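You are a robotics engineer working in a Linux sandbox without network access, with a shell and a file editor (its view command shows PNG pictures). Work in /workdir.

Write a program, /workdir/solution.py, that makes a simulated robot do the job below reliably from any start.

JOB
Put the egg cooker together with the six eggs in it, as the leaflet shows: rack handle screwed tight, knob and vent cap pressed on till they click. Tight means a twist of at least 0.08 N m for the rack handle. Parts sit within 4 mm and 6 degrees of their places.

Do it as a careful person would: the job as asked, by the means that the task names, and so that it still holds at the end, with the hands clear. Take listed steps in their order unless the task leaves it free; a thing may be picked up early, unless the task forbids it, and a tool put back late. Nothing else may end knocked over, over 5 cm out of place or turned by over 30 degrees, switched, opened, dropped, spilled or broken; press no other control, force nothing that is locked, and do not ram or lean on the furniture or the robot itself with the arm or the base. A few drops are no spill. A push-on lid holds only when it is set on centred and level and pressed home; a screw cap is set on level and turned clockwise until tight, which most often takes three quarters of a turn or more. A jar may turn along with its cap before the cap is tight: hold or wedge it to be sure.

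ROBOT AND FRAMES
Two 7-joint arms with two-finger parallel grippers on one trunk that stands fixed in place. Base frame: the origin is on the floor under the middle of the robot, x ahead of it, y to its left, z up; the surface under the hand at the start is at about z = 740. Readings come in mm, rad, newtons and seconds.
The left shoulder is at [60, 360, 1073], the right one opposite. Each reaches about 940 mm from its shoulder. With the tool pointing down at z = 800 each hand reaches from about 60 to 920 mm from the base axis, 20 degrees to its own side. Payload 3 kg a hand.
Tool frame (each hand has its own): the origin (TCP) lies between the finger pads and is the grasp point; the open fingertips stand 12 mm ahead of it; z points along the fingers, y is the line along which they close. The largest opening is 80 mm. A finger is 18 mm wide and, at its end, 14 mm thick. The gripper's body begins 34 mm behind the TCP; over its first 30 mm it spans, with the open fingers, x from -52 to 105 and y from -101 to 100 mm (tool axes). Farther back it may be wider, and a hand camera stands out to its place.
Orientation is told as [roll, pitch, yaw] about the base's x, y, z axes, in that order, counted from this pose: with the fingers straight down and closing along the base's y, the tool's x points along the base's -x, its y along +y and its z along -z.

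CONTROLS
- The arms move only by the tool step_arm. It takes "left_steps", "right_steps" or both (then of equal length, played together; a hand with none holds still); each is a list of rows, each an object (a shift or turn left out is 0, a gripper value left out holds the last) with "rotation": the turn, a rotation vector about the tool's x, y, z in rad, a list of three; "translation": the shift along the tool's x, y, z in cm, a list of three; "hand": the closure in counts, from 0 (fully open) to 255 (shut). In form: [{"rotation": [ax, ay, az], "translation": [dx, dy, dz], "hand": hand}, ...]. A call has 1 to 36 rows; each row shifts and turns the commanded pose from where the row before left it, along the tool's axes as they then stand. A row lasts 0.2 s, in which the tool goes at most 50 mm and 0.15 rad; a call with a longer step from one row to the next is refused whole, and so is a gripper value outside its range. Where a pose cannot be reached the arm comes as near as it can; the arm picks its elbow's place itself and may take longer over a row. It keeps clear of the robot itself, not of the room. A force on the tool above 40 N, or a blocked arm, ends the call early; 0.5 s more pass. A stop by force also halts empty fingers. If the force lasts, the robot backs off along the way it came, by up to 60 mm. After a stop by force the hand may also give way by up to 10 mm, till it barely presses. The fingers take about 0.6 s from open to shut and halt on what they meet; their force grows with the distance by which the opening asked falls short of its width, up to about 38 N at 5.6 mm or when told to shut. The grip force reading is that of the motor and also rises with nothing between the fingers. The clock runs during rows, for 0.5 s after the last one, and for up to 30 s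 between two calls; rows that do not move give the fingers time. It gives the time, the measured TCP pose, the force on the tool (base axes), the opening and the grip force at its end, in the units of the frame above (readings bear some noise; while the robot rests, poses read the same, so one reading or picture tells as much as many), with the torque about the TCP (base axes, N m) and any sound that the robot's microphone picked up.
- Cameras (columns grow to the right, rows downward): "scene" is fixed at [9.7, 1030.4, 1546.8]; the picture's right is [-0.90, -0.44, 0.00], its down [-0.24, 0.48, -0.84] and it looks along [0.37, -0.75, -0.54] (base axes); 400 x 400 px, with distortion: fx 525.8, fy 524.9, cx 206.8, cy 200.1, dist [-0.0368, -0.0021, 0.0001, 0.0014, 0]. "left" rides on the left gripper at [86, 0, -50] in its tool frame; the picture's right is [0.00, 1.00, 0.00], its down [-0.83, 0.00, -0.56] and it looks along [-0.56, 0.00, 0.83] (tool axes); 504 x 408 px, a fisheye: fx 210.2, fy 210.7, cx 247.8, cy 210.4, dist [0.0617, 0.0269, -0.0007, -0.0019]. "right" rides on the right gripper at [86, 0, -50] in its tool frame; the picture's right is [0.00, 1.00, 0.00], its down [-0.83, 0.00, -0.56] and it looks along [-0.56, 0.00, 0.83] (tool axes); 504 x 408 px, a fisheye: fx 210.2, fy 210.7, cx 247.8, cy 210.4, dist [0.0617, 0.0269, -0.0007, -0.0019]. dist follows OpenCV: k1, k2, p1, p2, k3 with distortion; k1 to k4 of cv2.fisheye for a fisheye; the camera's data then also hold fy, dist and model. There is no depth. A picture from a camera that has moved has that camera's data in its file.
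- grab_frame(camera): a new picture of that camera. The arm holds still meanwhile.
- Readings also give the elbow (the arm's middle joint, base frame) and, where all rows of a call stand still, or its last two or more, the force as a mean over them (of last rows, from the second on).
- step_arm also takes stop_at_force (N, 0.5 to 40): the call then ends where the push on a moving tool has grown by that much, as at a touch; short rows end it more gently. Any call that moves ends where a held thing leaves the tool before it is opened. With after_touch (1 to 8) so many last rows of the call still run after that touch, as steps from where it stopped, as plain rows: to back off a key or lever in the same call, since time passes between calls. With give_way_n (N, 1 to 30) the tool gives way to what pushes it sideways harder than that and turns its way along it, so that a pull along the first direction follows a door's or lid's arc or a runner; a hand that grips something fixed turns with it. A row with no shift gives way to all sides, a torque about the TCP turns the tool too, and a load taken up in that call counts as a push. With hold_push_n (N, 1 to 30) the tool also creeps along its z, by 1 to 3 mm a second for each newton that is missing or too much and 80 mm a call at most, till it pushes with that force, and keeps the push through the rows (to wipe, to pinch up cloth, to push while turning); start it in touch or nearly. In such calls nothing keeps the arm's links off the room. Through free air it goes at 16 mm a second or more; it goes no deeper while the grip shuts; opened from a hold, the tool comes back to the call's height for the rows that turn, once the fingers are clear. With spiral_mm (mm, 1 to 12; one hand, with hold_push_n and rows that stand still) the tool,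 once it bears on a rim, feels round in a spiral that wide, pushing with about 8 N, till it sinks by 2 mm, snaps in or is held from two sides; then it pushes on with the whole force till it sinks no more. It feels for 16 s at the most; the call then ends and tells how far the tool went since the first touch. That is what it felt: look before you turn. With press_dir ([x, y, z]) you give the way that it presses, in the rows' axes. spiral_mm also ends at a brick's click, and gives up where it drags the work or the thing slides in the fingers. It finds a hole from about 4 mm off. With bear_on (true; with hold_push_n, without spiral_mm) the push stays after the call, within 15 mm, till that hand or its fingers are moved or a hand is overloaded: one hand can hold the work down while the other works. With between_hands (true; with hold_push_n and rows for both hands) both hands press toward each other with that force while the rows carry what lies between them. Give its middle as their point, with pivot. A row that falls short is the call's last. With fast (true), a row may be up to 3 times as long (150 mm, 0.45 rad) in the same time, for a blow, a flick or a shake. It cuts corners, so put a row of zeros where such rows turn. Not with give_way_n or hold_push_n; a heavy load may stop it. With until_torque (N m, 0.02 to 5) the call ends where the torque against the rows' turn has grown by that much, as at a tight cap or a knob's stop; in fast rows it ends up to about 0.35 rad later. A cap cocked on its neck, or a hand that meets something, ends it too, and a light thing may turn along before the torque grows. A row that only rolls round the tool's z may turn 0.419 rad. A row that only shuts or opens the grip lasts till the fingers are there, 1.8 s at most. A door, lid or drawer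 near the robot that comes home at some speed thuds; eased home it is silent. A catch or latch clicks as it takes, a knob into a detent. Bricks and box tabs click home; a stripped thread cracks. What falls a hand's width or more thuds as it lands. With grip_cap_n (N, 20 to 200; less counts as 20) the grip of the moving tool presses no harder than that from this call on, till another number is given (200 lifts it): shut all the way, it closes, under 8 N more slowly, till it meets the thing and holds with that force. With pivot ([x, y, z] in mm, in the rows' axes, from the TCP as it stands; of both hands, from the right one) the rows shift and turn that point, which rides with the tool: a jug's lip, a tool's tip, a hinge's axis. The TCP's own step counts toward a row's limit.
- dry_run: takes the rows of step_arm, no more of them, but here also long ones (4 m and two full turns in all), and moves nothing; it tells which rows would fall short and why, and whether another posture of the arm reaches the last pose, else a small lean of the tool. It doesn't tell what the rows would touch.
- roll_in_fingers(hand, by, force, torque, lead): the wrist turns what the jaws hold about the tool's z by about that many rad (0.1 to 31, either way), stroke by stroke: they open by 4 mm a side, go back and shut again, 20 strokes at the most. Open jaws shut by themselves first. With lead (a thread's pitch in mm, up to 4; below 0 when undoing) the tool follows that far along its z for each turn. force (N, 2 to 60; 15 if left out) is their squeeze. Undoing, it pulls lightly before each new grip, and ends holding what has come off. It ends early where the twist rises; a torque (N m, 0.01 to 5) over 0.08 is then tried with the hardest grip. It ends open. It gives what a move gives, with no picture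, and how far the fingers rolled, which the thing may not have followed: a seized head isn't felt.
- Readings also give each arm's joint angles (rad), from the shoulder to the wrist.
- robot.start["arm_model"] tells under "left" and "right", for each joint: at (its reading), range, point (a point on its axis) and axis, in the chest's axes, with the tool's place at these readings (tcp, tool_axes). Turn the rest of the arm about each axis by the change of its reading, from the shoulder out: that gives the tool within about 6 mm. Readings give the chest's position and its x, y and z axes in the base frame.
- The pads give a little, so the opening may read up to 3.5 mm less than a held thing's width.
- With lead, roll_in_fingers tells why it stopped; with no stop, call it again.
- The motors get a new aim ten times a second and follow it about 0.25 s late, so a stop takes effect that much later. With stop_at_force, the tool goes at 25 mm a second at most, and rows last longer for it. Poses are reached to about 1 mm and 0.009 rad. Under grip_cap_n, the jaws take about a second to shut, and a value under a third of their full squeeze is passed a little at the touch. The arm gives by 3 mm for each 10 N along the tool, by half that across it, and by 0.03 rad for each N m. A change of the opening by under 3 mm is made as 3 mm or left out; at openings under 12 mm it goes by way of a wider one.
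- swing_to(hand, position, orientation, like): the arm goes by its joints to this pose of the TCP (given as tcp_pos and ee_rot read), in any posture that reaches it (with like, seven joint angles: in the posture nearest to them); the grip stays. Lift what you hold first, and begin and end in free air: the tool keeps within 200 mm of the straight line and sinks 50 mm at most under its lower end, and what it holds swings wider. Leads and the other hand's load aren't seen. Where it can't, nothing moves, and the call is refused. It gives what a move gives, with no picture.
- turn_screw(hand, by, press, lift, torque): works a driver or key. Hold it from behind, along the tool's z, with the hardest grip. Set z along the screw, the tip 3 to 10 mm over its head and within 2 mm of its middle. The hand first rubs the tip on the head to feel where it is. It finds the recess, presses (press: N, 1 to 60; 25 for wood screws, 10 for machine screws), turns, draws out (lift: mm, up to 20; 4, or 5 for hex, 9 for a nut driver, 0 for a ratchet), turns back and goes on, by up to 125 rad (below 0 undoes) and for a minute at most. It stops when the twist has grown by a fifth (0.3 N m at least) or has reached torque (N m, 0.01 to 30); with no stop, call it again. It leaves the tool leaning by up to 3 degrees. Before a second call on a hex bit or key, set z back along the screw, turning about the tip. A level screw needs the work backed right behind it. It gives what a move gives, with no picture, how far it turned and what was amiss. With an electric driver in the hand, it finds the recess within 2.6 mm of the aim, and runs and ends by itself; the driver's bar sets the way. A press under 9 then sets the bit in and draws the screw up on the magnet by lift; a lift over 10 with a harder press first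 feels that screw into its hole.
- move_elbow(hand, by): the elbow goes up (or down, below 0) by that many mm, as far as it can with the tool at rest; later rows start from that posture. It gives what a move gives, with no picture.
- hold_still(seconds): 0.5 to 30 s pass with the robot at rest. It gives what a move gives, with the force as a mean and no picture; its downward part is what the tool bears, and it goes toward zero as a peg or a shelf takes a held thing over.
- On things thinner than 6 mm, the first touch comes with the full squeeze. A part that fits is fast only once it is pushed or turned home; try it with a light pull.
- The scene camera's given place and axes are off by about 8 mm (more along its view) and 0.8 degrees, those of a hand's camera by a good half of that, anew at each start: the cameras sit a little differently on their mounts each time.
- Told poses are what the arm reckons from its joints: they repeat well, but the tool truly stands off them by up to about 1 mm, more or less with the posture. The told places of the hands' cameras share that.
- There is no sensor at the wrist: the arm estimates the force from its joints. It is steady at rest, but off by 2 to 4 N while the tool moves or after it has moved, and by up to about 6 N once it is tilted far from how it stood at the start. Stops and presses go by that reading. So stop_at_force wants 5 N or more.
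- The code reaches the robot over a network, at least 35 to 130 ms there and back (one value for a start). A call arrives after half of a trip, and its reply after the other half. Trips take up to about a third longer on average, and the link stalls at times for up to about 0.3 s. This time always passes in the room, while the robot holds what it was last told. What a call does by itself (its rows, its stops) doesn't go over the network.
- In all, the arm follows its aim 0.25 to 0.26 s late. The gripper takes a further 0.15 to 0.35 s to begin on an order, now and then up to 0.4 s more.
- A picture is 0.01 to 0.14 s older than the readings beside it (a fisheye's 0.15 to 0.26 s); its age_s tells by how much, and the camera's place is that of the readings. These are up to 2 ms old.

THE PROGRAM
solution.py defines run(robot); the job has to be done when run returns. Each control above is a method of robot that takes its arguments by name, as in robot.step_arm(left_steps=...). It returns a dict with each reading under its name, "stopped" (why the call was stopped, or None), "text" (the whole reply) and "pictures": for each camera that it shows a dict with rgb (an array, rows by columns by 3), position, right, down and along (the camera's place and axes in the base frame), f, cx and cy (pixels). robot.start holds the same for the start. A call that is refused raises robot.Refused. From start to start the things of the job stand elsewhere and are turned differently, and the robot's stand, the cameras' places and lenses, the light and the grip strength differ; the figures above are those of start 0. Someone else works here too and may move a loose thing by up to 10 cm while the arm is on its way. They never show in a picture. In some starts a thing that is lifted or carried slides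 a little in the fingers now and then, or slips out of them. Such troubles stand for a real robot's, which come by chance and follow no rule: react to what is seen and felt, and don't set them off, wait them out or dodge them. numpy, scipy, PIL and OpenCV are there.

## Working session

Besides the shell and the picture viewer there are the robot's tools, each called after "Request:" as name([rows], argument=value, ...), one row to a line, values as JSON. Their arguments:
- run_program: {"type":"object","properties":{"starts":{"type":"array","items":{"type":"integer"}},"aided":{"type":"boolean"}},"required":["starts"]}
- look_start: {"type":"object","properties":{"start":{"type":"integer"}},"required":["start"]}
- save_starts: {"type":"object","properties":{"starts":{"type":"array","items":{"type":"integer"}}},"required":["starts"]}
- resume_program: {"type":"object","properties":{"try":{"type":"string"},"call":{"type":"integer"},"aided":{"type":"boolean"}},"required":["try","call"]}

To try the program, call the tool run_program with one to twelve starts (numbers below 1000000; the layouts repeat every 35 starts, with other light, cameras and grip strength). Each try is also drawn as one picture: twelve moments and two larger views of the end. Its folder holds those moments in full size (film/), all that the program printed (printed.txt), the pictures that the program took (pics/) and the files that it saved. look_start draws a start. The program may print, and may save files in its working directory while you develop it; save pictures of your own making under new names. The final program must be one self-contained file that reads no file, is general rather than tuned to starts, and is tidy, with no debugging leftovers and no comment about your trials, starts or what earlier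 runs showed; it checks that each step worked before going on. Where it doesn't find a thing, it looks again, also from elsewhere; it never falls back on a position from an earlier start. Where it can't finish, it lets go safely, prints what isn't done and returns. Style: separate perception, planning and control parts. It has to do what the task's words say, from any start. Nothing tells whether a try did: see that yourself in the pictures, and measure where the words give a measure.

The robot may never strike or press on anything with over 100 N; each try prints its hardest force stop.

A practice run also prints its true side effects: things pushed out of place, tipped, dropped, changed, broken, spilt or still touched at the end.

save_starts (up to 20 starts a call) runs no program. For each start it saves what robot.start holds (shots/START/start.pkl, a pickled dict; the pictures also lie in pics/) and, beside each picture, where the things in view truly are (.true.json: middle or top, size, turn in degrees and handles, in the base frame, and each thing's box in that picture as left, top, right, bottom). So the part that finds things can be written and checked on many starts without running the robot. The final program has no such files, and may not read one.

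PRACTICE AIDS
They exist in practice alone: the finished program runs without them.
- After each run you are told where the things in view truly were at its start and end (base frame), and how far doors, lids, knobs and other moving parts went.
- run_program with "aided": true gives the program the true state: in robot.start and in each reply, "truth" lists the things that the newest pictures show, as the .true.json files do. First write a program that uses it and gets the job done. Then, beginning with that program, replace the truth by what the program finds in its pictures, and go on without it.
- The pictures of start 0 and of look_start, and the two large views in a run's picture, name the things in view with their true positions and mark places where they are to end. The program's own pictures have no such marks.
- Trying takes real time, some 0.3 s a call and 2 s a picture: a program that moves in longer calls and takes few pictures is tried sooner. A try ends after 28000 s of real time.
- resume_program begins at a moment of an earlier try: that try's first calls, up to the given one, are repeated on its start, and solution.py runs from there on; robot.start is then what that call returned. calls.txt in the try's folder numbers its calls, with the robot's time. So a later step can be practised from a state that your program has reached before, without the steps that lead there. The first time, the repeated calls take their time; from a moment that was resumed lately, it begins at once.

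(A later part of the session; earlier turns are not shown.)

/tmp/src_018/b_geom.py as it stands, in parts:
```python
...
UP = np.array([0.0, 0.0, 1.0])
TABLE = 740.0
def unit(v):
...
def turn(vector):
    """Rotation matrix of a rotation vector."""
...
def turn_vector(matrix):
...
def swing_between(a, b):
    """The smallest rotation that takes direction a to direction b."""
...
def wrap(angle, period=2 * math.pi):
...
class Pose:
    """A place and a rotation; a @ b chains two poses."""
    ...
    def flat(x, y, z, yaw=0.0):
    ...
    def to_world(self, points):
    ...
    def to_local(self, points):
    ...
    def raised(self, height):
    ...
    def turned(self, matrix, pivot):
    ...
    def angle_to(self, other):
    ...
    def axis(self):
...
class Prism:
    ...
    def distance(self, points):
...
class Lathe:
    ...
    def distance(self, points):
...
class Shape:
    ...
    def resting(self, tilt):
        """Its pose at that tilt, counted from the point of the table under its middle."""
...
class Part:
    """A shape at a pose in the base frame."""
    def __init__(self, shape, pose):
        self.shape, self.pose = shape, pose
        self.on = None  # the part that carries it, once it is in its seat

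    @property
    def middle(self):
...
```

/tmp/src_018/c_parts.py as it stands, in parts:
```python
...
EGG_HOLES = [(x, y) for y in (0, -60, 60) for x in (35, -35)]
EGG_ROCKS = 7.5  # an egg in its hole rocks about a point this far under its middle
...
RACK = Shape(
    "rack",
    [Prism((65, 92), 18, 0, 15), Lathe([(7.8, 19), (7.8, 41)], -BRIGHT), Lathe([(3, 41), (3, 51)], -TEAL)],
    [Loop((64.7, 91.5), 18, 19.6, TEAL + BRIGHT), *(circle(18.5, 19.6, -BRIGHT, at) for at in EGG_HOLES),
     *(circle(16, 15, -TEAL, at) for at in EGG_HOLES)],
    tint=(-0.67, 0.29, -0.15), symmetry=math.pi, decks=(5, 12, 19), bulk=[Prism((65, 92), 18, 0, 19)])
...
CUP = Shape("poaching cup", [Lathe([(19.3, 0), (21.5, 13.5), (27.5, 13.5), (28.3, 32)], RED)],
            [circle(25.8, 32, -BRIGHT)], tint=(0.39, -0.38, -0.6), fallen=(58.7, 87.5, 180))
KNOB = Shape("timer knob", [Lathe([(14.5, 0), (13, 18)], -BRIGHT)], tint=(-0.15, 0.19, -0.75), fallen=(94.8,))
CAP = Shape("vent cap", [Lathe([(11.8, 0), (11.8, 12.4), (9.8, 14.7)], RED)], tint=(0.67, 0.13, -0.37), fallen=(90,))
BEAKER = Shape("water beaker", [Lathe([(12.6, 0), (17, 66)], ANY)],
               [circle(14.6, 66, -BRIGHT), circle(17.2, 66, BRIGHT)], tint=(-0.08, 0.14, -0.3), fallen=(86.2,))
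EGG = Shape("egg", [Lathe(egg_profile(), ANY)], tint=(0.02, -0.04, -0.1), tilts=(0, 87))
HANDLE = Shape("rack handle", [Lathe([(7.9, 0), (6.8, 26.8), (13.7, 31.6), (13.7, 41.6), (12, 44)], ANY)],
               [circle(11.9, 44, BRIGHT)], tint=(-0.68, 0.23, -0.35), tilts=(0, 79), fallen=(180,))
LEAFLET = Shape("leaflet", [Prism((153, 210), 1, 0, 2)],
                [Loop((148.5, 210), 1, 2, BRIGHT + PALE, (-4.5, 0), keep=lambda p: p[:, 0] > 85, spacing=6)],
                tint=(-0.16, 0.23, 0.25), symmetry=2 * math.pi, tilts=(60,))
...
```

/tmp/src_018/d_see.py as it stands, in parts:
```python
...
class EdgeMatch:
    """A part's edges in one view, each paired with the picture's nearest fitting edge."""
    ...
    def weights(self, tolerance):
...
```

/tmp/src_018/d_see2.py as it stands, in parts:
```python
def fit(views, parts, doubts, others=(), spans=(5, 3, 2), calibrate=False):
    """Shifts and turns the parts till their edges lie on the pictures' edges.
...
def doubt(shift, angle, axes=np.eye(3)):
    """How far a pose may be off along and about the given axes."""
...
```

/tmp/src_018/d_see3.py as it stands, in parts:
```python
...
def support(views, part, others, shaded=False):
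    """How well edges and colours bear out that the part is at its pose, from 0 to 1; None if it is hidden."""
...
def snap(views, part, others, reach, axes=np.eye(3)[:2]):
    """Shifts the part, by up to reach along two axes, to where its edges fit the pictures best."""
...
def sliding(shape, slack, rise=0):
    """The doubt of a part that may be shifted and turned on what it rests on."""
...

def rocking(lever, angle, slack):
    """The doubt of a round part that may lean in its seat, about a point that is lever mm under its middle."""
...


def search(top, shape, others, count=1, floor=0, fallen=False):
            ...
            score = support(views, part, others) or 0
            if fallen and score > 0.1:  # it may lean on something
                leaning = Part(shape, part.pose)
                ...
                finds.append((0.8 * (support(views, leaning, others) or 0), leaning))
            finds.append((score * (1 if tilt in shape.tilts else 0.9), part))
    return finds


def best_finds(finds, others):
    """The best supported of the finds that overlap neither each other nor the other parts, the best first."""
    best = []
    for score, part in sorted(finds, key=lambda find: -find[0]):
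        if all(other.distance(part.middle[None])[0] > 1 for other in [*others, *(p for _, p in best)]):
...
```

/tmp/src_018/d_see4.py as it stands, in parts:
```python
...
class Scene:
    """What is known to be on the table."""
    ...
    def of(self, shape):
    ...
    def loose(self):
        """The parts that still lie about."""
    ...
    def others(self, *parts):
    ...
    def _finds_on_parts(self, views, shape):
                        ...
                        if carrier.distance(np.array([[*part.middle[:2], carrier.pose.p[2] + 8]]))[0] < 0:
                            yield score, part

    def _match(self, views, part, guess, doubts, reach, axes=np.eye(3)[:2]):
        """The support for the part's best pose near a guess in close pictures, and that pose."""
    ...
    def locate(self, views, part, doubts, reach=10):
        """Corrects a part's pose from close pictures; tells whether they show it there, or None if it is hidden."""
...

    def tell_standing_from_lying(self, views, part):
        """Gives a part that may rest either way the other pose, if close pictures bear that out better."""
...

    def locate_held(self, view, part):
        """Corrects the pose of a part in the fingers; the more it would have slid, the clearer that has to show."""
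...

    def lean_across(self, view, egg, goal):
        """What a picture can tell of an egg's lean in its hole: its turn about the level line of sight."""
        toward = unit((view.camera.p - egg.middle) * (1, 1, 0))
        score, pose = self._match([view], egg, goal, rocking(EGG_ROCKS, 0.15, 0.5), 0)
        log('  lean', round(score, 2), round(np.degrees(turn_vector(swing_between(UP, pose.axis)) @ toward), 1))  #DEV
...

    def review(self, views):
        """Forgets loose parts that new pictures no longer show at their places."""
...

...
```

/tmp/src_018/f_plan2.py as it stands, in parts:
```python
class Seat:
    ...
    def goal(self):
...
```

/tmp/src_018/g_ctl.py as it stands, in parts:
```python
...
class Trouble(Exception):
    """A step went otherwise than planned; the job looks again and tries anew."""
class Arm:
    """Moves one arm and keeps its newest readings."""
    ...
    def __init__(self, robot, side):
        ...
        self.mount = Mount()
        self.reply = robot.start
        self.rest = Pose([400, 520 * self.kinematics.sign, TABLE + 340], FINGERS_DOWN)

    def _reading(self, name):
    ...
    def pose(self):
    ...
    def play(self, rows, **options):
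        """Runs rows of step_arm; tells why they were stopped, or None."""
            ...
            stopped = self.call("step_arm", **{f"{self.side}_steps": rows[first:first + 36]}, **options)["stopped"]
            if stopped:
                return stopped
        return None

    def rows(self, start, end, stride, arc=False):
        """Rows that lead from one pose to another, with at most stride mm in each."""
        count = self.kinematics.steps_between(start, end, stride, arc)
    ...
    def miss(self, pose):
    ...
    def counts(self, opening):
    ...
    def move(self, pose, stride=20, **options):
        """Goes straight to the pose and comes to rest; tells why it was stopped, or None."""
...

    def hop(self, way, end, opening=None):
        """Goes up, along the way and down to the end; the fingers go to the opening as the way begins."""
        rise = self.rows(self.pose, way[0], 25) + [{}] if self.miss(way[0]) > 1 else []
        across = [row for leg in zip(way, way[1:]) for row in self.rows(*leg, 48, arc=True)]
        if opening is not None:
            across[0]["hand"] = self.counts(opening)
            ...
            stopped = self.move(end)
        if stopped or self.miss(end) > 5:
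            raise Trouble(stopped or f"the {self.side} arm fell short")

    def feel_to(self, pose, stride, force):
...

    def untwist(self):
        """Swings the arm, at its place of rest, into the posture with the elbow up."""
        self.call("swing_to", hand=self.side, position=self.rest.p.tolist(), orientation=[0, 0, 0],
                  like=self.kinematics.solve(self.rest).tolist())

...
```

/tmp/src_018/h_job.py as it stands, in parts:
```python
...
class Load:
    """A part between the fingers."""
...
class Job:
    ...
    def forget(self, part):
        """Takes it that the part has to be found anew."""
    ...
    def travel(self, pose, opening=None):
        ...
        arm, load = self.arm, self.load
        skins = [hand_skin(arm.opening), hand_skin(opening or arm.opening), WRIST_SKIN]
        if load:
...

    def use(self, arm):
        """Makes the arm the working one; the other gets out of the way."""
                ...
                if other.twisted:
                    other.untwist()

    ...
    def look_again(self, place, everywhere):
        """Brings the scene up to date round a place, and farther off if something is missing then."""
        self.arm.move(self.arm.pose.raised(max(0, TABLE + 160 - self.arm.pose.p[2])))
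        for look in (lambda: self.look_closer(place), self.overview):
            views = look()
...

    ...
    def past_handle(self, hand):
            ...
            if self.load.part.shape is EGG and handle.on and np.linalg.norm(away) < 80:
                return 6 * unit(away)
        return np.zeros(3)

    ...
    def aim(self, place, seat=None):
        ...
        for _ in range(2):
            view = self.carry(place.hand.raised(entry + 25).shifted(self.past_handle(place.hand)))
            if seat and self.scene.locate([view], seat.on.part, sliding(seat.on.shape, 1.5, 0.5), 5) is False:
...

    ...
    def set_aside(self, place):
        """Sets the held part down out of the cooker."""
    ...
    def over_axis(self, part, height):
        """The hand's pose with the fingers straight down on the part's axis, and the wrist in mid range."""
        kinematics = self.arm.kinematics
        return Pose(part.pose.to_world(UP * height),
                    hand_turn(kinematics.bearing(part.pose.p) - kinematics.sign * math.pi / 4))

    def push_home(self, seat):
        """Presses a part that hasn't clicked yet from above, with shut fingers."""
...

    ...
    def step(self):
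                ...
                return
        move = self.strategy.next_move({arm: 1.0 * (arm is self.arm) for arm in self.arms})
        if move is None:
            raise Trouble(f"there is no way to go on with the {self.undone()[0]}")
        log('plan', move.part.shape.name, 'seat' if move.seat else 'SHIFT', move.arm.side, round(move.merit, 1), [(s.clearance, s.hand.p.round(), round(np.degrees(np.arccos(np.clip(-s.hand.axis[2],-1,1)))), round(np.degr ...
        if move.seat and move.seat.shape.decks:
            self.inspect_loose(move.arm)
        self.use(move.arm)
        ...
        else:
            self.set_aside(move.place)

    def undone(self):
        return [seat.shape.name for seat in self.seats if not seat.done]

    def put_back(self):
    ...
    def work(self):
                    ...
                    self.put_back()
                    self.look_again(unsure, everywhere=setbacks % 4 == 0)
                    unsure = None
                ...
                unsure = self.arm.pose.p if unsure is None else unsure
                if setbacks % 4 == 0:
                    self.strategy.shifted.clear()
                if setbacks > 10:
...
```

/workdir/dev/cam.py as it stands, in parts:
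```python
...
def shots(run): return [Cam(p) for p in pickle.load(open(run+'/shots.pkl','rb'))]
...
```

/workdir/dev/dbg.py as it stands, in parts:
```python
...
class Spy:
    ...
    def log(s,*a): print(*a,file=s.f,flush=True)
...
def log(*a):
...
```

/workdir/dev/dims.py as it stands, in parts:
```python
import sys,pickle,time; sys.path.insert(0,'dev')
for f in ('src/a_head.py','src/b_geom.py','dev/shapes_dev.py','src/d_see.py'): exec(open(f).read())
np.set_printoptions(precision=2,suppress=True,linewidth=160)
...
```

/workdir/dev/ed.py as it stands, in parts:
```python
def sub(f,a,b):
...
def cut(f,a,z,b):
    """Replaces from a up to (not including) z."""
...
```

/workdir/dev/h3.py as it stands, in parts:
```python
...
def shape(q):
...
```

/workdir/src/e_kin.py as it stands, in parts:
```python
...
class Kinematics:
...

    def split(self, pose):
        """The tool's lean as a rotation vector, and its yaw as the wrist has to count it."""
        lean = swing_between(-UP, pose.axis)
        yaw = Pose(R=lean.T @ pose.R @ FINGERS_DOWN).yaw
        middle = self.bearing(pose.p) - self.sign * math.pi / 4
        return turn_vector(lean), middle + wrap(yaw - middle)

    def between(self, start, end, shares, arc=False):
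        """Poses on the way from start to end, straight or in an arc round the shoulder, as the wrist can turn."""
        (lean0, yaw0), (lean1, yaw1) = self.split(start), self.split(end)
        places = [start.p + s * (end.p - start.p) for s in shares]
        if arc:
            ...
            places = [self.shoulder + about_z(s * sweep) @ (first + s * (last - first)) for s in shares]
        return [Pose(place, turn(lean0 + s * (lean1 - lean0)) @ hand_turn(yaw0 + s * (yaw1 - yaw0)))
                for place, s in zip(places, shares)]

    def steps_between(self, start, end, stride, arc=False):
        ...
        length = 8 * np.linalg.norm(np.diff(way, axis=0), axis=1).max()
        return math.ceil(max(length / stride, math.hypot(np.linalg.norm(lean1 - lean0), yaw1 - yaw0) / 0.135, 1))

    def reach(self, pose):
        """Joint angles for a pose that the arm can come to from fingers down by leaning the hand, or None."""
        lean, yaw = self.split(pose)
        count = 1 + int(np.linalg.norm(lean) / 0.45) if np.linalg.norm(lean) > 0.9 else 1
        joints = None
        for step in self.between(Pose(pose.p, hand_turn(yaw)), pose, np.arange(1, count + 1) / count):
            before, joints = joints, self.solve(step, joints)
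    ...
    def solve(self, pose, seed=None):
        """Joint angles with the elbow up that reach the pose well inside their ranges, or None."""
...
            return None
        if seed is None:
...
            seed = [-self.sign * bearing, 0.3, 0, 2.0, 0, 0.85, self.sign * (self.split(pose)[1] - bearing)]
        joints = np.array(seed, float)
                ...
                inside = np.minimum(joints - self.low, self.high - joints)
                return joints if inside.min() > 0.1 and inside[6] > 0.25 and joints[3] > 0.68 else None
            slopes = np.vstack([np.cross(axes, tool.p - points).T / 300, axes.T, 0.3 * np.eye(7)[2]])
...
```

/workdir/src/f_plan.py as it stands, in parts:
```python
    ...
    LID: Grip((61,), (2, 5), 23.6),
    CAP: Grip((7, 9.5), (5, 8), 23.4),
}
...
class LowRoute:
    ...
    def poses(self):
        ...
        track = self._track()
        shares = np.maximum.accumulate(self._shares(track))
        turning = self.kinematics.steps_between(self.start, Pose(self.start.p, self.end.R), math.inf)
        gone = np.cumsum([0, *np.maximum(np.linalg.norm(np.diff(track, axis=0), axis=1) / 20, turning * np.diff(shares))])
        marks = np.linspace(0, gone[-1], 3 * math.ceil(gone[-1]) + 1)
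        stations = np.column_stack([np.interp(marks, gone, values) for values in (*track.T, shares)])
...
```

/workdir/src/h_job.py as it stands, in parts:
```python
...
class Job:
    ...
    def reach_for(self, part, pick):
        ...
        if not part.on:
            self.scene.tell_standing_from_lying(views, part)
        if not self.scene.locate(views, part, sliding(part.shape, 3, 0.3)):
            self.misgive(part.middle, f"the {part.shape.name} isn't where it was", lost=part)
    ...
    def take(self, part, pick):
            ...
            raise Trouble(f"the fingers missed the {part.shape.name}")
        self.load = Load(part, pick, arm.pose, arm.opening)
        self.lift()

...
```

```bash
cd /workdir; sed -n '146,153p;168,200p' runs/016_start21/log.txt | grep "^>" | cut -c1-200; sed -n '283,296p' runs/016_start21/log.txt | cut -c1-420; python3 - <<'E'
import pickle,numpy as np
np.set_printoptions(precision=2,suppress=True)
st=pickle.load(open('/workdir/shots/21/start.pkl','rb'))
for k,v in st['arm_model']['left'].items(): print(k,np.array(v).tolist())
E
```

```text
>   locate rack 0.46 [-0.2 -1.3  0. ] [-0.  -0.  -0.5]
>   locate base 0.56 [-2.  -0.9  0. ] [ 0.   0.  -0.1]
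>   locate rack 0.46 [1.8 0.9 0. ] [0.  0.  0.3]
>   locate poaching cup 0.55 [-2.7 -0.7  0. ] [ 0.  0. -0.]
>   locate egg 0.53 [-1.2 -0.6  0. ] [ 0.  0. -0.]
>   locate egg 0.77 [-0.  -0.8  0. ] [ 0.  0. -0.]
>   locate egg 0.55 [-0.4 -0.7  0. ] [0. 0. 0.]
> find rack handle 0.43 [387.5 113.9 803. ] 3.06
>   locate rack 0.44 [-0.5 -0.1  0. ] [-0.  -0.  -0.2]
>   locate base 0.55 [-0.9 -0.2  0. ] [0.  0.  0.1]
>   locate rack 0.46 [0.4 0.2 0. ] [0.  0.  0.3]
>   locate poaching cup 0.59 [-0.5 -0.4  0. ] [ 0.  0. -0.]
>   locate egg 0.64 [0.3 0.1 0. ] [ 0.  0. -0.]
>   locate egg 0.76 [ 0.6 -0.1  0. ] [ 0.  0. -0.]
>   locate egg 0.53 [0.7 0.2 0. ] [ 0.  0. -0.]
>   lean 0.84 -0.4
>   locate rack 0.65 [0.9 0.6 0.3] [0. 0. 0.]
>   lean 0.91 -0.5
> LEAN 0.7
> plan egg seat left 21.2 [(18.0, array([ 252., -281.,  774.]), 20, -21), (6.0, array([473.,  37., 818.]), 20, -169)]
#176 step r 18  t472.8 [397.5, -520.5, 1078.7] [0.2, -0.4, 0.1] F [0.6, 3.6, 1.0] w 79.2 g 0.1  
#177 step r 2  t473.8 [400.1, -520.0, 1080.3] [-0.1, 0.0, -0.3] F [0.5, 3.5, 0.8] w 79.2 g 0.0  
#178 step l 30  t479.6 [276.5, -265.1, 898.0] [-0.2, -19.3, -19.9] F [1.9, -1.3, -0.2] w 53.0 g 0.1  [('left hand out of reach, approached as far as the arm can', 'row 25 (row 25: the arm would meet the other arm; short by 30.0 mm and 0.017 rad)')]
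> TROUBLE the left arm fell short
#179 step l 2  t480.5 [276.7, -264.9, 899.9] [-0.3, -19.3, -19.9] F [1.7, -1.3, -1.5] w 53.0 g 0.1  
#180 step l 14  t482.6 [277.0, -265.4, 923.3] [9.6, -6.3, -63.4] F [0.7, -1.1, -1.4] w 80.1 g 0.0  [('left hand out of reach, approached as far as the arm can', 'row 7 (row 7: the arm would meet the other arm; short by 4.0 mm and 0.14 rad)')]
> TROUBLE the left arm fell short
#181 step l 2  t483.6 [277.2, -265.4, 923.4] [9.6, -6.4, -63.4] F [0.8, -1.0, -1.5] w 80.1 g 0.1  
#182 step l 9  t484.4 [277.2, -265.4, 923.4] [9.6, -6.4, -63.4] F [0.8, -1.0, -1.5] w 80.1 g 0.1  [('left hand out of reach, approached as far as the arm can', 'row 1 (row 1: the arm would meet the other arm; short by 4.0 mm and 0.122 rad)')]
at [0.09948, -0.33266, 0.10804, 2.60438, 0.0459, 0.86691, 0.17261]
range [[-2.86234, 2.86234], [-1.72788, 1.72788], [-2.86234, 2.86234], [0.10472, 3.03687], [-2.86234, 2.86234], [-0.57596, 3.12414], [-3.64774, 2.07694]]
point [[60.0, 360.0, 0.0], [60.0, 360.0, 0.0], [-42.7, 370.2, 298.7], [33.6, 353.7, 325.5], [374.2, 290.7, 140.3], [374.2, 290.7, 140.3], [461.1, 275.7, 33.5]]
axis [[0.0, 0.0, -1.0], [0.0993, 0.9951, 0.0], [0.3249, -0.0324, -0.9452], [0.2001, 0.9791, 0.0352], [-0.7521, 0.1305, 0.646], [0.1711, 0.9852, 0.0002], [-0.0017, 0.0001, 1.0]]
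slides [False, False, False, False, False, False, False]
tcp [461.3, 275.7, -66.5]
tool_axes [[-1.0, -0.0007, -0.0017], [-0.0007, 1.0, -0.0001], [0.0017, -0.0001, -1.0]]
```

```bash
cd /workdir; python3 - <<'E'
exec(open('/workdir/dev/ed.py').read())
sub('f_plan.py','''        shares = np.maximum.accumulate(self._shares(track))
        turning = self.kinematics.steps_between(self.start, Pose(self.start.p, self.end.R), math.inf)
        gone = np.cumsum([0, *np.maximum(np.linalg.norm(np.diff(track, axis=0), axis=1) / 20, turning * np.diff(shares))])
''','''        shares = np.maximum.accumulate([0, *self._shares(track[1:-1]), 1])
        turning = np.diff(shares) * self.kinematics.steps_between(self.start, self.end, math.inf)
        gone = np.cumsum([0, *np.maximum(np.linalg.norm(np.diff(track, axis=0), axis=1) / 20, turning)])
''')
sub('e_kin.py','''        if np.linalg.norm(pose.p - WRIST * pose.axis - self.shoulder) > 800:
            return None
        if seed is None:
            bearing = self.bearing(pose.p - WRIST * pose.axis)
''','''        wrist = pose.p - WRIST * pose.axis
        if np.linalg.norm(wrist - self.shoulder) > 810 or np.linalg.norm(wrist - self.shoulder * (1, -1, 1)) < 300:
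            return None
        if seed is None:
            bearing = self.bearing(wrist)
''')
sub('e_kin.py','joints[3] > 0.68','joints[3] > 0.56')
sub('g_ctl.py','''    def hop(self, way, end, opening=None):
        """Goes up, along the way and down to the end; the fingers go to the opening as the way begins."""
        rise = self.rows(self.pose, way[0], 25) + [{}] if self.miss(way[0]) > 1 else []
        across = [row for leg in zip(way, way[1:]) for row in self.rows(*leg, 48, arc=True)]
''','''    def hop(self, way, end, stride, opening=None):
        """Goes up, along the way and down to the end; the fingers go to the opening as the way begins."""
        rise = self.rows(self.pose, way[0], 25) + [{}] if self.miss(way[0]) > 1 else []
        across = [row for leg in zip(way, way[1:]) for row in self.rows(*leg, stride, arc=True)]
''')
sub('g_ctl.py','''        if stopped or self.miss(end) > 5:
            raise Trouble(stopped or f"the {self.side} arm fell short")
''','''        if stopped:
            raise Trouble(stopped)
        if self.miss(end) > 5:
            self.shortfalls += 1
            raise Trouble(f"the {self.side} arm fell short")
''')
sub('g_ctl.py','''        self.reply = robot.start
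''','''        self.reply = robot.start
        self.shortfalls = 0  # how often it has failed to get somewhere since a part was last moved
''')
sub('g_ctl.py','''    def untwist(self):
        """Swings the arm, at its place of rest, into the posture with the elbow up."""
''','''    def swing_to_rest(self):
        """Swings the arm by its joints, from free air, to its place of rest with the elbow up."""
''')
sub('h_job.py','other.untwist()','other.swing_to_rest()')
cut('h_job.py','''        skins = [hand_skin(arm.opening)''','''    def use(''','''        hand = np.concatenate([hand_skin(arm.opening), hand_skin(opening or arm.opening), WRIST_SKIN])
        terrain = Terrain(self.scene.others(load and load.part))
        if load:
            skin = load.in_hand.to_world(load.part.shape.skin)
            arm.hop(LowRoute(arm.kinematics, arm.pose, pose, hand, skin, terrain, self.scene.table).poses(), pose, 30)
        else:
            arm.hop(high_route(arm.kinematics, arm.pose, pose, hand, terrain), pose, 48, opening)

''')
sub('h_job.py','''        self.arm.move(self.arm.pose.raised(max(0, TABLE + 160 - self.arm.pose.p[2])))
''','''        self.arm.move(self.arm.pose.raised(max(0, TABLE + 280 - self.arm.pose.p[2])))
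        if self.arm.shortfalls:
            self.arm.swing_to_rest()
''')
sub('h_job.py','''{arm: 1.0 * (arm is self.arm) for arm in self.arms})
        if move is None''','''{arm: (arm is self.arm) - 5.0 * arm.shortfalls for arm in self.arms})
        if move is None''')
sub('h_job.py','''            self.set_aside(move.place)

    def undone''','''            self.set_aside(move.place)
        for arm in self.arms:
            arm.shortfalls = 0

    def undone''')
sub('h_job.py','return 6 * unit(away)','return 10 * unit(away)')
sub('h_job.py','place.hand.raised(entry + 25)','place.hand.raised(entry + 18)')
E
grep -n "TROUBLE\|find\|plan" runs/016_start22/log.txt | sed -n '14,24p' | cut -c1-200
cat > /tmp/a.py <<'E'
exec(open('/workdir/dev/lib.py').read())
P,bare,cl,arms,steps=world(22); sc=Scene(); sc.parts=P; sc.table=bare; sc.clutter=cl
print([ (p.shape.name,p.middle.round()) for p in P if p.shape in (KNOB,LEAFLET,CUP,CAP,BEAKER)])
L=sc.of(LEAFLET)[0]
for S in (KNOB,CAP,CUP,EGG,BEAKER):
  for leaf in (1,0):
    o=[]
    for x in range(820,960,15):
        p=Part(S,Pose([x,-15,TABLE])); pk=Planner(p,[L] if leaf else [],None).any_picks(arms)
        o.append('%d:%s'%(x,'c%.0fl%.0f'%(pk[0][2].clearance,lean(pk[0][2])) if pk else '-'))
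    print(S.name,leaf,' '.join(o))
E
OMP_NUM_THREADS=1 python3 /tmp/a.py
```

```text
79:> plan rack seat right 27.3 [(18.0, array([525., 217., 774.]), 0, 61), (18.0, array([644., -54., 815.]), 0, 60)]
106:> plan upper tier SHIFT left 26.8 [(18.0, array([738., 213., 846.]), 0, -1), (18.0, array([580., 225., 846.]), 0, 89)]
127:> plan timer knob seat left 18.3 [(9.0, array([874.,  69., 759.]), 30, -20), (9.0, array([529., -13., 790.]), 30, -20)]
132:> TROUBLE the timer knob isn't where it was
143:> find timer knob 0.86 [872.5 -15.6 749. ] 0.0
144:> plan rack handle seat left 14.7 [(4.5, array([ 579., -189.,  763.]), 15, -137), (9.0, array([639., -58., 858.]), 90, -130)]
183:> plan egg seat right 20.1 [(6.0, array([ 524., -336.,  777.]), 10, 29), (4.5, array([681., -52., 819.]), 10, 30)]
213:> plan egg seat right 20.5 [(4.5, array([ 508., -396.,  777.]), 20, -8), (6.0, array([608., -54., 818.]), 20, -9)]
241:> plan egg seat right 25.9 [(9.0, array([ 606., -291.,  777.]), 0, 31), (12.0, array([ 680., -114.,  819.]), 0, 80)]
272:> plan egg seat right 24.0 [(9.0, array([ 593., -351.,  777.]), 0, 35), (6.0, array([ 610., -114.,  819.]), 0, 111)]
300:> plan egg seat right 25.2 [(9.0, array([ 580., -411.,  777.]), 0, -7), (12.0, array([679.,   5., 819.]), 0, 100)]
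[('poaching cup', array([ 814., -145.,  756.])), ('poaching cup', array([788.,  42., 756.])), ('poaching cup', array([ 883., -275.,  756.])), ('poaching cup', array([766., -60., 756.])), ('leaflet', array([1003.,  -48.,  873.])), ('water beaker', array([843., -39., 773.])), ('timer knob', array([877.,  68., 749.])), ('vent cap', array([ 514., -197.,  747.]))]
timer knob 1 820:c18l20 835:c18l20 850:c18l30 865:c18l30 880:c18l40 895:- 910:- 925:- 940:- 955:-
timer knob 0 820:c18l20 835:c18l20 850:c18l30 865:c18l30 880:c18l40 895:- 910:- 925:- 940:- 955:-
vent cap 1 820:c18l20 835:c18l20 850:- 865:- 880:- 895:- 910:- 925:- 940:- 955:-
vent cap 0 820:c18l20 835:c18l20 850:- 865:- 880:- 895:- 910:- 925:- 940:- 955:-
poaching cup 1 820:c18l20 835:c18l20 850:c18l30 865:c18l30 880:c18l40 895:- 910:- 925:- 940:- 955:-
poaching cup 0 820:c18l20 835:c18l20 850:c18l30 865:c18l30 880:c18l40 895:- 910:- 925:- 940:- 955:-
egg 1 820:c18l20 835:c18l20 850:c18l30 865:c18l30 880:c18l40 895:- 910:- 925:- 940:- 955:-
egg 0 820:c18l20 835:c18l20 850:c18l30 865:c18l30 880:c18l40 895:- 910:- 925:- 940:- 955:-
water beaker 1 820:c18l10 835:c18l20 850:c18l20 865:c18l30 880:c18l40 895:c18l50 910:- 925:- 940:- 955:-
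water beaker 0 820:c18l10 835:c18l20 850:c18l20 865:c18l30 880:c18l40 895:c18l50 910:- 925:- 940:- 955:-
```

```bash
cd /workdir; python3 - <<'E'
exec(open('/workdir/dev/ed.py').read())
sub('f_plan.py','CAP: Grip((7, 9.5), (5, 8), 23.4)','CAP: Grip((7, 9.5, 12), (5, 8), 23.4)')
sub('c_parts.py','tilts=(0, 79), fallen=(180,))','tilts=(0, 79), fallen=(180,))')
sub('b_geom.py','''        self.on = None  # the part that carries it, once it is in its seat
''','''        self.on = None  # the part that carries it, once it is in its seat
        self.sightings = []  # the pictures in which it was found where it may have fallen
''')
cut('d_see3.py','''            if fallen and score > 0.1:''','''    return finds


def best_finds''','''            finds.append((score * (1 if tilt in shape.tilts else 0.9), part))
            for rise in ((0,) if floor else (0, 9, 18)) if fallen else ():  # it may lean or lie on something
                leaning = Part(shape, part.pose.raised(rise))
                snap(views, leaning, others, 2 * top.cell)
                fit(views, [leaning], [tumbled(shape)], others, (4, 3, 2))
                finds.append((0.8 * (support(views, leaning, others) or 0), leaning))
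                part.sightings = leaning.sightings = views
''')
sub('d_see3.py','''def rocking(''','''def tumbled(shape):
    """The doubt of a part that may lean on something."""
    return doubt(4, 8 / shape.reach)


def rocking(''')
cut('d_see4.py','    def tell_standing_from_lying','    def locate_held','''    def reconsider(self, view, part):
        """Gives a loose part another pose if a close picture, with those that it was found in, bears that out."""
        shape, views = part.shape, [view, *part.sightings]
        tilts = [tilt for tilt in (shape.all_tilts if part.sightings else shape.tilts) if abs(tilt - part.pose.tilt) > 0.5]
        guesses = [Pose.flat(*part.middle[:2], part.floor, yaw) @ shape.resting(tilt)
                   for tilt in tilts for yaw in np.radians(range(0, 360, 45) if math.sin(tilt) > 0.1 else [0])]
        finds = [(0, *self._match(views, part, part.pose, doubt((3, 3, 0.3), (0, 0, 0.3)), 10))]
        finds += [(0.15, *self._match(views, part, guess, doubt((3, 3, 0.3), (0, 0, 0.3)), 10)) for guess in guesses]
        if part.sightings:
            finds += [(handicap + 0.06, *self._match(views, part, pose, tumbled(shape), 0)) for handicap, _, pose in finds]
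        handicap, score, pose = max(finds, key=lambda find: find[1] - find[0])
        if part.sightings or handicap and score > 0.55:
            log('  RECONSIDERED', shape.name, handicap, round(score, 2), round(finds[0][1], 2), (pose.to_world(shape.middle) - part.middle).round(1), round(np.degrees(pose.tilt)))  #DEV
            part.pose = pose
        if shape is EGG and part.pose.tilt > 1:
            part.pose = self._end_for_end(views, part)

    def _end_for_end(self, views, egg):
        """The pose of a lying egg with the pointed end where it fits better; that end also lies a little higher."""
        finds = []
        for guess in (egg.pose, egg.pose @ Pose(2 * EGG.middle, turn([math.pi, 0, 0]))):
            found = Part(EGG, self._match(views, egg, guess, doubt(3, 0.1), 4)[1])
            matches = [match for match in (EdgeMatch(view, found, self.others(egg), 2) for view in views) if match.count]
            sharpness = sum(m.weights(0.7).sum() for m in matches) / (sum(m.share.sum() for m in matches) + 1e-6)
            finds.append((sharpness + 0.06 * math.tanh(found.pose.axis[2] / 0.05), found.pose))
        log('  ENDS', [(round(s, 2), p.axis.round(2)) for s, p in finds])  #DEV
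        return max(finds, key=lambda find: find[0])[1]

''')
cut('d_see4.py',"        score, pose = self._match([view], egg, goal, rocking","    def review",'''        pivot = goal.to_world(EGG.middle - UP * EGG_ROCKS)
        score, pose = max((self._match([view], egg, goal.turned(turn(toward * lean), pivot), rocking(EGG_ROCKS, 0.15, 0.5), 0)
                           for lean in (0, -0.17, 0.17)), key=lambda find: find[0])
        log('  lean', round(score, 2), round(np.degrees(turn_vector(swing_between(UP, pose.axis)) @ toward), 1))  #DEV
        return turn_vector(swing_between(UP, pose.axis)) @ toward * toward

''')
sub('h_job.py','''            self.scene.tell_standing_from_lying(views, part)
''','''            self.scene.reconsider(views[0], part)
''')
sub('h_job.py','''        self.load = Load(part, pick, arm.pose, arm.opening)
''','''        self.load, part.sightings = Load(part, pick, arm.pose, arm.opening), []
''')
E
grep -n "LEAN\|lean\|plan egg\|SEATED egg\|OTHER\|TROUBLE" runs/016_start23/log.txt | cut -c1-170 | sed -n '1,60p'
```

```text
148:> plan egg seat left 23.5 [(18.0, array([674.,  62., 773.]), 10, -30), (4.5, array([572.,  43., 818.]), 10, -33)]
168:> SEATED egg True [-0.3  -0.5   0.53] 1.9 q3 0.209
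172:>   lean 0.84 -1.3
174:>   lean 0.96 -0.5
175:> LEAN 1.4
176:> plan egg seat left 22.8 [(18.0, array([ 346., -295.,  773.]), 20, -30), (6.0, array([500.,  49., 817.]), 20, -23)]
196:> SEATED egg True [ 1.2  -0.5   0.13] 1.7 q3 -0.023
200:>   lean 0.69 1.7
202:>   lean 0.88 0.8
203:> LEAN 1.9
204:> plan egg seat left 24.6 [(6.0, array([ 429., -240.,  776.]), 0, -55), (12.0, array([569., -16., 818.]), 0, -103)]
224:> SEATED egg True [-0.1   0.1  -0.17] 2.1 q3 0.456
228:>   lean 0.89 -2.3
230:>   lean 0.76 -0.8
231:> LEAN 2.5
232:> plan egg seat left 22.5 [(6.0, array([ 500., -246.,  776.]), 0, -55), (6.0, array([499., -13., 818.]), 0, -73)]
252:> SEATED egg True [0.2  0.1  0.63] 2.8 q3 0.372
256:>   lean 0.9 0.1
258:>   lean 0.83 -0.5
259:> LEAN 0.5
260:> plan egg seat left 24.7 [(6.0, array([ 505., -185.,  776.]), 0, -48), (12.0, array([574., 103., 818.]), 0, -83)]
280:> SEATED egg True [ 0.2  -0.7   0.13] 0.2 q3 0.391
284:>   lean 0.83 -0.2
286:>   lean 0.69 -0.1
287:> LEAN 0.2
288:> plan egg seat right 22.1 [(6.0, array([ 495., -308.,  776.]), 0, 2), (6.0, array([506., 107., 818.]), 0, 67)]
298:> TROUBLE stopped in row 8 (right hand): the held thing left the tool; the commanded pose is now the measured one
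302:> TROUBLE the egg slipped out of the fingers
332:> plan egg seat left 8.7 [(1.5, array([ 538., -199.,  766.]), 48, 84), (4.5, array([501., 108., 817.]), 40, -53)]
337:> TROUBLE the egg has shifted
349:> plan egg seat left 12.4 [(4.5, array([ 534., -189.,  771.]), 48, 83), (4.5, array([500., 107., 817.]), 40, -53)]
356:#224 step l 11  t552.8 [531.2, -195.3, 820.8] [13.9, 46.4, 97.0] F [-2.2, -0.6, 0.0] w 53.0 g 0.1  [('the left wrist leant on something, up to 27 N', '')]
357:#225 step l 11 {'stop_at_force': 8} t553.8 [532.4, -196.2, 821.0] [13.4, 46.6, 96.6] F [-1.6, -1.8, -0.4] w 53.0 g 0.0 stopped in row 3 (left hand): the arm was block
358:#226 step l 3  t554.9 [533.0, -195.2, 850.1] [13.5, 46.5, 96.7] F [-2.0, 0.9, -1.2] w 53.0 g 0.1  [('the left wrist leant on something, up to 7 N', ''), ('hardest pre
359:> TROUBLE the hand met something on its way to the egg
407:> plan egg seat right 17.2 [(9.0, array([ 528., -210.,  776.]), 20, 44), (4.5, array([500., 111., 814.]), 70, 136)]
422:> TROUBLE the egg can't be set down as it lies in the fingers
428:> TROUBLE the egg can't be set down as it lies in the fingers
487:> plan egg seat left 18.5 [(18.0, array([ 525., -209.,  779.]), 46, 53), (6.0, array([501., 110., 817.]), 30, -43)]
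509:> SEATED egg True [ 1.4  -2.   -0.17] 3.1 q3 0.597
513:>   lean 0.68 -3.4
515:>   lean 0.5 2.4
516:> LEAN 4.0
```

```bash
cd /workdir; sed -n '349,358p' runs/016_start23/log.txt | cut -c1-330; grep -l "leant on" runs/01[3-6]*/log.txt; grep -h "leant on" runs/01[346]*/log.txt | cut -c1-90,130-300 | head; cat > /tmp/a.py <<'E'
exec(open('/workdir/dev/lib.py').read())
sh=pickle.load(open('/workdir/runs/016_start23/shots.pkl','rb'))
i=next(i for i,s in enumerate(sh) if s['call']>=222); print(i,sh[i]['call'],sh[i]['tcp'],sh[i]['joints'])
sc,seats,arms=state('016_23',i); K=list(arms)[0].kinematics
q=np.array(sh[i]['joints']); pose=K.forward(q)[0]; q2=K.reach(pose); print(q2)
for j in (q,q2):
    C,R=K.balls(j)
    for c,r in zip(C,R):
        d=[(p.shape.distance(p.pose.to_local(c[None]))[0]-r,p.shape.name) for p in sc.parts]; print(c.round(),r,'%.0f %s'%min(d),end=' | ')
    print()
E
python3 /tmp/a.py
```

```text
> plan egg seat left 12.4 [(4.5, array([ 534., -189.,  771.]), 48, 83), (4.5, array([500., 107., 817.]), 40, -53)]
#219 step r 10  t535.2 [399.6, -520.4, 1079.2] [0.0, -0.2, 0.0] F [0.8, -0.1, 0.5] w 80.1 g 0.0  
#220 step l 26  t541.1 [531.3, -190.1, 820.7] [14.5, 46.3, 89.3] F [-0.5, -0.9, 0.5] w 53.0 g 0.1  
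#221 step l 2  t542.1 [534.6, -188.9, 819.3] [14.4, 45.9, 89.7] F [-0.4, -0.8, 0.5] w 53.0 g 0.1  
#222 shot 55 left 
>   locate egg 0.48 [ 0.1 -0.6  0.1] [-0.  -0.   8.3]
#223 step l 36  t550.0 [534.0, -192.0, 817.0] [47.5, -1.2, 167.5] F [0.6, -0.4, -0.9] w 53.0 g 0.2  
#224 step l 11  t552.8 [531.2, -195.3, 820.8] [13.9, 46.4, 97.0] F [-2.2, -0.6, 0.0] w 53.0 g 0.1  [('the left wrist leant on something, up to 27 N', '')]
#225 step l 11 {'stop_at_force': 8} t553.8 [532.4, -196.2, 821.0] [13.4, 46.6, 96.6] F [-1.6, -1.8, -0.4] w 53.0 g 0.0 stopped in row 3 (left hand): the arm was blocked (hand on something outside); the commanded pose is now the measured one [('the left wrist leant on something, up to 56 N', ''), ('hardest press of base, trunk or
#226 step l 3  t554.9 [533.0, -195.2, 850.1] [13.5, 46.5, 96.7] F [-2.0, 0.9, -1.2] w 53.0 g 0.1  [('the left wrist leant on something, up to 7 N', ''), ('hardest press of base, trunk or arm so far', '55 N'), ('stops so far', 1)]
runs/013_start6/log.txt
runs/016_start23/log.txt
#318 step r 5 {'stop_at_force': 8} t729.9 [865.3, -133.9, 780.8] [0.2, -20.3, -3.0] F [-0.ht forearm leant on something, up to 12 N', '')]
#319 step r 1 {'grip_cap_n': 20} t731.2 [864.5, -133.9, 780.4] [0.2, -20.2, -2.8] F [-2.3, forearm leant on something, up to 16 N', '')]
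#320 step r 4  t732.6 [863.7, -135.1, 791.4] [0.0, -19.8, -2.7] F [-0.8, -0.7, -0.9] w 55. something, up to 12 N', '')]
#338 step r 5 {'stop_at_force': 8} t770.7 [865.0, -134.3, 779.5] [0.0, -20.4, 0.2] F [0.5, forearm leant on something, up to 7 N', '')]
#339 step r 1 {'grip_cap_n': 20} t772.1 [865.5, -133.8, 779.2] [0.2, -20.4, 0.2] F [0.4, -forearm leant on something, up to 11 N', '')]
#340 step r 4  t773.4 [864.6, -134.5, 791.6] [0.1, -20.2, 0.2] F [0.8, -1.2, -0.4] w 56.3 omething, up to 9 N', '')]
#224 step l 11  t552.8 [531.2, -195.3, 820.8] [13.9, 46.4, 97.0] F [-2.2, -0.6, 0.0] w 53.ething, up to 27 N', '')]
#225 step l 11 {'stop_at_force': 8} t553.8 [532.4, -196.2, 821.0] [13.4, 46.6, 96.6] F [-1 row 3 (left hand): the arm was blocked (hand on something outside); the commanded pose is now the measured one [('the left wrist leant on something, up to 56 N', ''), ('h
#226 step l 3  t554.9 [533.0, -195.2, 850.1] [13.5, 46.5, 96.7] F [-2.0, 0.9, -1.2] w 53.0thing, up to 7 N', ''), ('hardest press of base, trunk or arm so far', '55 N'), ('stops so far', 1)]
55 222 [534.6, -188.9, 819.3] [0.138, 1.014, 0.75, 1.663, 0.445, 0.468, 1.611]
[ 0.74  0.83 -0.    1.59  1.24  0.8   1.25]
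[572. -85. 920.] 58 42 egg | [587. -45. 959.] 58 63 egg | [598. -15. 988.] 55 87 rack handle | [ 500.  -57. 1004.] 68 99 rack handle | [504.   4. 939.] 68 14 rack handle | [ 471.   31. 1015.] 85 72 rack handle | [ 441.   89. 1058.] 80 133 rack handle | [ 411.  147. 1102.] 80 199 rack handle | [ 380.  205. 1145.] 80 270 rack handle | [ 350.  263. 1189.] 85 320 upper tier | 
[572. -84. 920.] 58 41 egg | [587. -45. 959.] 58 63 egg | [598. -15. 988.] 55 87 rack handle | [ 519.  -81. 1021.] 68 123 egg | [492. -17. 965.] 68 48 rack handle | [ 459.   -6. 1040.] 85 105 rack handle | [ 413.   37. 1086.] 80 166 rack handle | [ 366.   79. 1133.] 80 231 rack handle | [ 319.  122. 1179.] 80 301 rack handle | [ 273.  165. 1226.] 85 365 water beaker | 
```

```bash
cd /workdir; python3 - <<'E'
exec(open('/workdir/dev/ed.py').read())
sub('e_kin.py','''        lean = swing_between(-UP, pose.axis)
        yaw = Pose(R=lean.T @ pose.R @ FINGERS_DOWN).yaw
        middle = self.bearing(pose.p) - self.sign * math.pi / 4
        return turn_vector(lean), middle + wrap(yaw - middle)
''','''        lean, middle = swing_between(-UP, pose.axis), self.middle_yaw(pose.p)
        return turn_vector(lean), middle + wrap(Pose(R=lean.T @ pose.R @ FINGERS_DOWN).yaw - middle)

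    def _change(self, start, end):
        """Lean and yaw at the start and their changes up to the end; a small turn is made the short way round."""
        (lean0, yaw0), (lean1, yaw1) = self.split(start), self.split(end)
        small = start.angle_to(end) < 0.5 and np.linalg.norm(end.p - start.p) < 80
        return lean0, yaw0, lean1 - lean0, wrap(yaw1 - yaw0) if small else yaw1 - yaw0
''')
sub('e_kin.py','''    def split(self, pose):''','''    def middle_yaw(self, point):
        """The tool's yaw at the point with the wrist in the middle of its range."""
        return self.bearing(point) - self.sign * math.pi / 4

    def split(self, pose):''')
sub('e_kin.py','''        (lean0, yaw0), (lean1, yaw1) = self.split(start), self.split(end)
        places =''','''        lean, yaw, leaning, turning = self._change(start, end)
        places =''')
sub('e_kin.py','''        return [Pose(place, turn(lean0 + s * (lean1 - lean0)) @ hand_turn(yaw0 + s * (yaw1 - yaw0)))
                for place, s in zip(places, shares)]''','''        return [Pose(place, turn(lean + s * leaning) @ hand_turn(yaw + s * turning)) for place, s in zip(places, shares)]''')
sub('e_kin.py','''        (lean0, yaw0), (lean1, yaw1) = self.split(start), self.split(end)
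        way =''','''        _, _, leaning, turning = self._change(start, end)
        way =''')
sub('e_kin.py','np.linalg.norm(lean1 - lean0), yaw1 - yaw0)','np.linalg.norm(leaning), turning)')
sub('e_kin.py','''        lean, yaw = self.split(pose)
        count''','''        lean, yaw = self.split(pose)
        if abs(yaw - self.middle_yaw(pose.p)) > 2.75:
            return None
        count''')
cut('h_job.py','''        kinematics = self.arm.kinematics
        return Pose(part.pose.to_world(UP * height),''','    def push_home','''        return Pose(part.pose.to_world(UP * height), hand_turn(self.arm.kinematics.middle_yaw(part.pose.p)))

''')
E
cat > dev/l1.py <<'E'
exec(open('/workdir/dev/lib.py').read())
R=[]
for d in sorted(glob.glob('/workdir/runs/'+sys.argv[1]))[int(sys.argv[2])::2]:
    LL=locs(d); i=0
    for i,(vs,p,o,L,sh) in enumerate(LL[:-2]):
        if not(p.shape is EGG and len(L['a'])>1 and L['a'][1]==0 and LL[i+1][1].shape is RACK and LL[i+2][1].shape is RACK): continue
        lean=np.zeros(3); r=[]
        for vs2,rack,o2,L2,sh2 in LL[i+1:i+3]:
            sc=Scene(); sc.parts=[rack]+o2; egg=min(sc.of(EGG),key=lambda e:np.linalg.norm(e.middle-p.middle))
            sc.locate(vs2,rack,sliding(RACK,1.5,0.5),0)
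            goal=min((rack.pose@Pose((*h,5)) for h in EGG_HOLES),key=lambda g:np.linalg.norm(g.p-egg.pose.p))
            l=sc.lean_across(vs2[0],egg,goal); lean+=l; r.append(round(np.degrees(np.linalg.norm(l)),1))
        t=min((t for t in (sh['truth'] or [])+(sh2['truth'] or []) if 'fresh' in t['name']),key=lambda t:np.linalg.norm(np.array(t['centre'])-p.middle))
        R.append((t['tilt'],np.degrees(np.linalg.norm(lean))))
        if max(R[-1])>3.5: print(d[14:],L['views'][0][0],t['tilt'],round(R[-1][1],1),r)
R=np.array(R); e=R[:,1]-R[:,0]; print(len(R),e.mean(),e.std())
E
(OMP_NUM_THREADS=1 python3 dev/l1.py '016_*' 0 > /tmp/o1 & OMP_NUM_THREADS=1 python3 dev/l1.py '016_*' 1 > /tmp/o2; wait); cat /tmp/o1 /tmp/o2
```

```text
016_start16 34 3 5.0 [np.float64(4.5), np.float64(2.3)]
016_start16 38 2 4.0 [np.float64(3.2), np.float64(2.2)]
016_start23 88 13 13.2 [np.float64(0.0), np.float64(13.2)]
016_start7 38 13 11.8 [np.float64(8.9), np.float64(7.1)]
20 0.33571851582792095 0.9884454714195505
016_start22 56 3 4.1 [np.float64(3.4), np.float64(2.6)]
25 1.255792913686321 0.9310454345213263
```

```bash
cd /workdir; python3 - <<'E'
exec(open('/workdir/dev/ed.py').read())
sub('h_job.py','''        if move is None:
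            raise Trouble(f"there is no way''','''        if move is None:
            for part in self.scene.loose():
                if part.sightings:
                    self.forget(part)
            raise Trouble(f"there is no way''')
sub('d_see4.py','yield score, part','yield 0.85 * score, part')
sub('h_job.py','self.look_again(unsure, everywhere=setbacks % 4 == 0)','self.look_again(unsure, everywhere=setbacks % 3 == 0)')
sub('h_job.py','''                if setbacks % 4 == 0:
''','''                if setbacks % 3 == 0:
''')
E
python3 - <<'E'
import pickle
keys={s:tuple(pickle.load(open(f'/workdir/shots/{s}/start.pkl','rb'))['left_tcp_pos']) for s in range(24)}
open('/workdir/dev/inj.py','w').write('''
import random as _rd
_KEYS=%r
_JOB=[]; _INJ={}
_ji=Job.__init__
def _jinit(s,robot):
    _ji(s,robot); _JOB.append(s); k=tuple(robot.start['left_tcp_pos']); n=next((a for a,b in _KEYS.items() if b==k),None)
    _INJ.update(rng=_rd.Random(hash(k)+SALT),on=n not in SPARE,count=0)
Job.__init__=_jinit
_hop=Arm.hop
def _hop2(s,way,end,*a):
    job=_JOB[0]; L=job.load; rng=_INJ['rng']
    if L and _INJ['on'] and _INJ['count']<MOST and len(way)>3 and rng.random()<RATE.get(L.part.shape.name,RATE[None]):
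        ks=list(range(1,len(way)-1))
        if L.part.shape is EGG:
            R=job.seats[3].part
            def ok(p):
                e=Part(EGG,p@L.in_hand); q=R.pose.to_local(e.middle)
                return e.floor<TABLE+30 or abs(q[0])<45 and abs(q[1])<70 and e.floor<TABLE+75
            ks=[k for k in ks if ok(way[k]) and ok(way[k+1])]
        if ks:
            k=rng.choice(ks); _INJ['count']+=1
            rows=(s.rows(s.pose,way[0],25)+[{}])+[r for leg in zip(way[:k],way[1:k+1]) for r in s.rows(*leg,30,arc=True)]
            more=s.rows(way[k],way[k+1],30,arc=True); rows[-1]['hand']=s.counts(min(80,L.opening+12))
            s.play(rows+more+[{}]); e=Part(L.part.shape,way[k+1]@L.in_hand)
            log('INJECT',e.shape.name,e.middle.round(),'fall',round(e.floor-TABLE),s.reply.get('heard'))
            s.move(s.pose.raised(12))
            raise Trouble('injected')
    return _hop(s,way,end,*a)
Arm.hop=_hop2
'''%keys)
E
echo "SALT=0; SPARE=(16,21,22,23); MOST=4; RATE={None:0.25,'egg':0.2,'poaching cup':0.15}" > dev/inj_cfg.py; dev/mk.sh dev/inj_cfg.py dev/inj.py dev/dbg.py; (OMP_NUM_THREADS=1 python3 dev/t3.py "range(0,24,2)" > /tmp/o1 & OMP_NUM_THREADS=1 python3 dev/t3.py "range(1,24,2)" > /tmp/o2; wait); cat /tmp/o1 /tmp/o2 | cut -c1-250
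```

```text
0 25s max 7s handleE r c9.0/18.0 l10/10 [ 380. -186.]->[355. 135. 752.];
2 22s max 7s 
4 22s max 7s handleE l c9.0/18.0 l1/1 [ 442. -207.]->[400. 165. 752.];
6 29s max 7s ng cup r c18.0/18.0 l30/30 [859.  -3.]->[490. 135. 756.];
8 36s max 11s ng cup l c4.5/18.0 l30/30 [854.  63.]->[610. 285. 756.];
10 26s max 9s 
12 24s max 8s 
14 24s max 8s ng cup r c12.0/18.0 l10/10 [718.  70.]->[385. 195. 756.];
16 32s max 12s r tier l c18.0/18.0 l0/0 [586. 145.]->[565. 180. 799.]; handleE l c6.0/18.0 l10/10 [ 435. -249.]->[340.  90. 752.];
18 29s max 9s egg l c6.0/18.0 l0/0 [ 530. -173.]->[430. 240. 768.];
20 23s max 7s 
22 45s max 13s ng cup r c18.0/9.0 l10/10 [766. -60.]->[490.  75. 756.]; r tier l c18.0/18.0 l0/0 [738. 213.]->[580. 225. 799.];
1 24s max 7s 
3 23s max 8s handleE l c9.0/18.0 l1/1 [ 503. -148.]->[430. 180. 752.];
5 24s max 9s 
7 31s max 13s ng cup r c12.0/4.5 l0/0 [716.  59.]->[ 565. -120.  756.];
9 33s max 7s ng cup r c9.0/18.0 l30/30 [849. -75.]->[ 490. -120.  756.]; ng cup l c12.0/18.0 l0/0 [761.  29.]->[ 490. -225.  756.];
11 31s max 10s 
13 25s max 8s handleE l c9.0/18.0 l1/1 [ 525. -254.]->[460.  90. 752.];
15 23s max 8s 
17 24s max 8s 
19 24s max 8s 
21 24s max 9s 
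23 24s max 9s 
```

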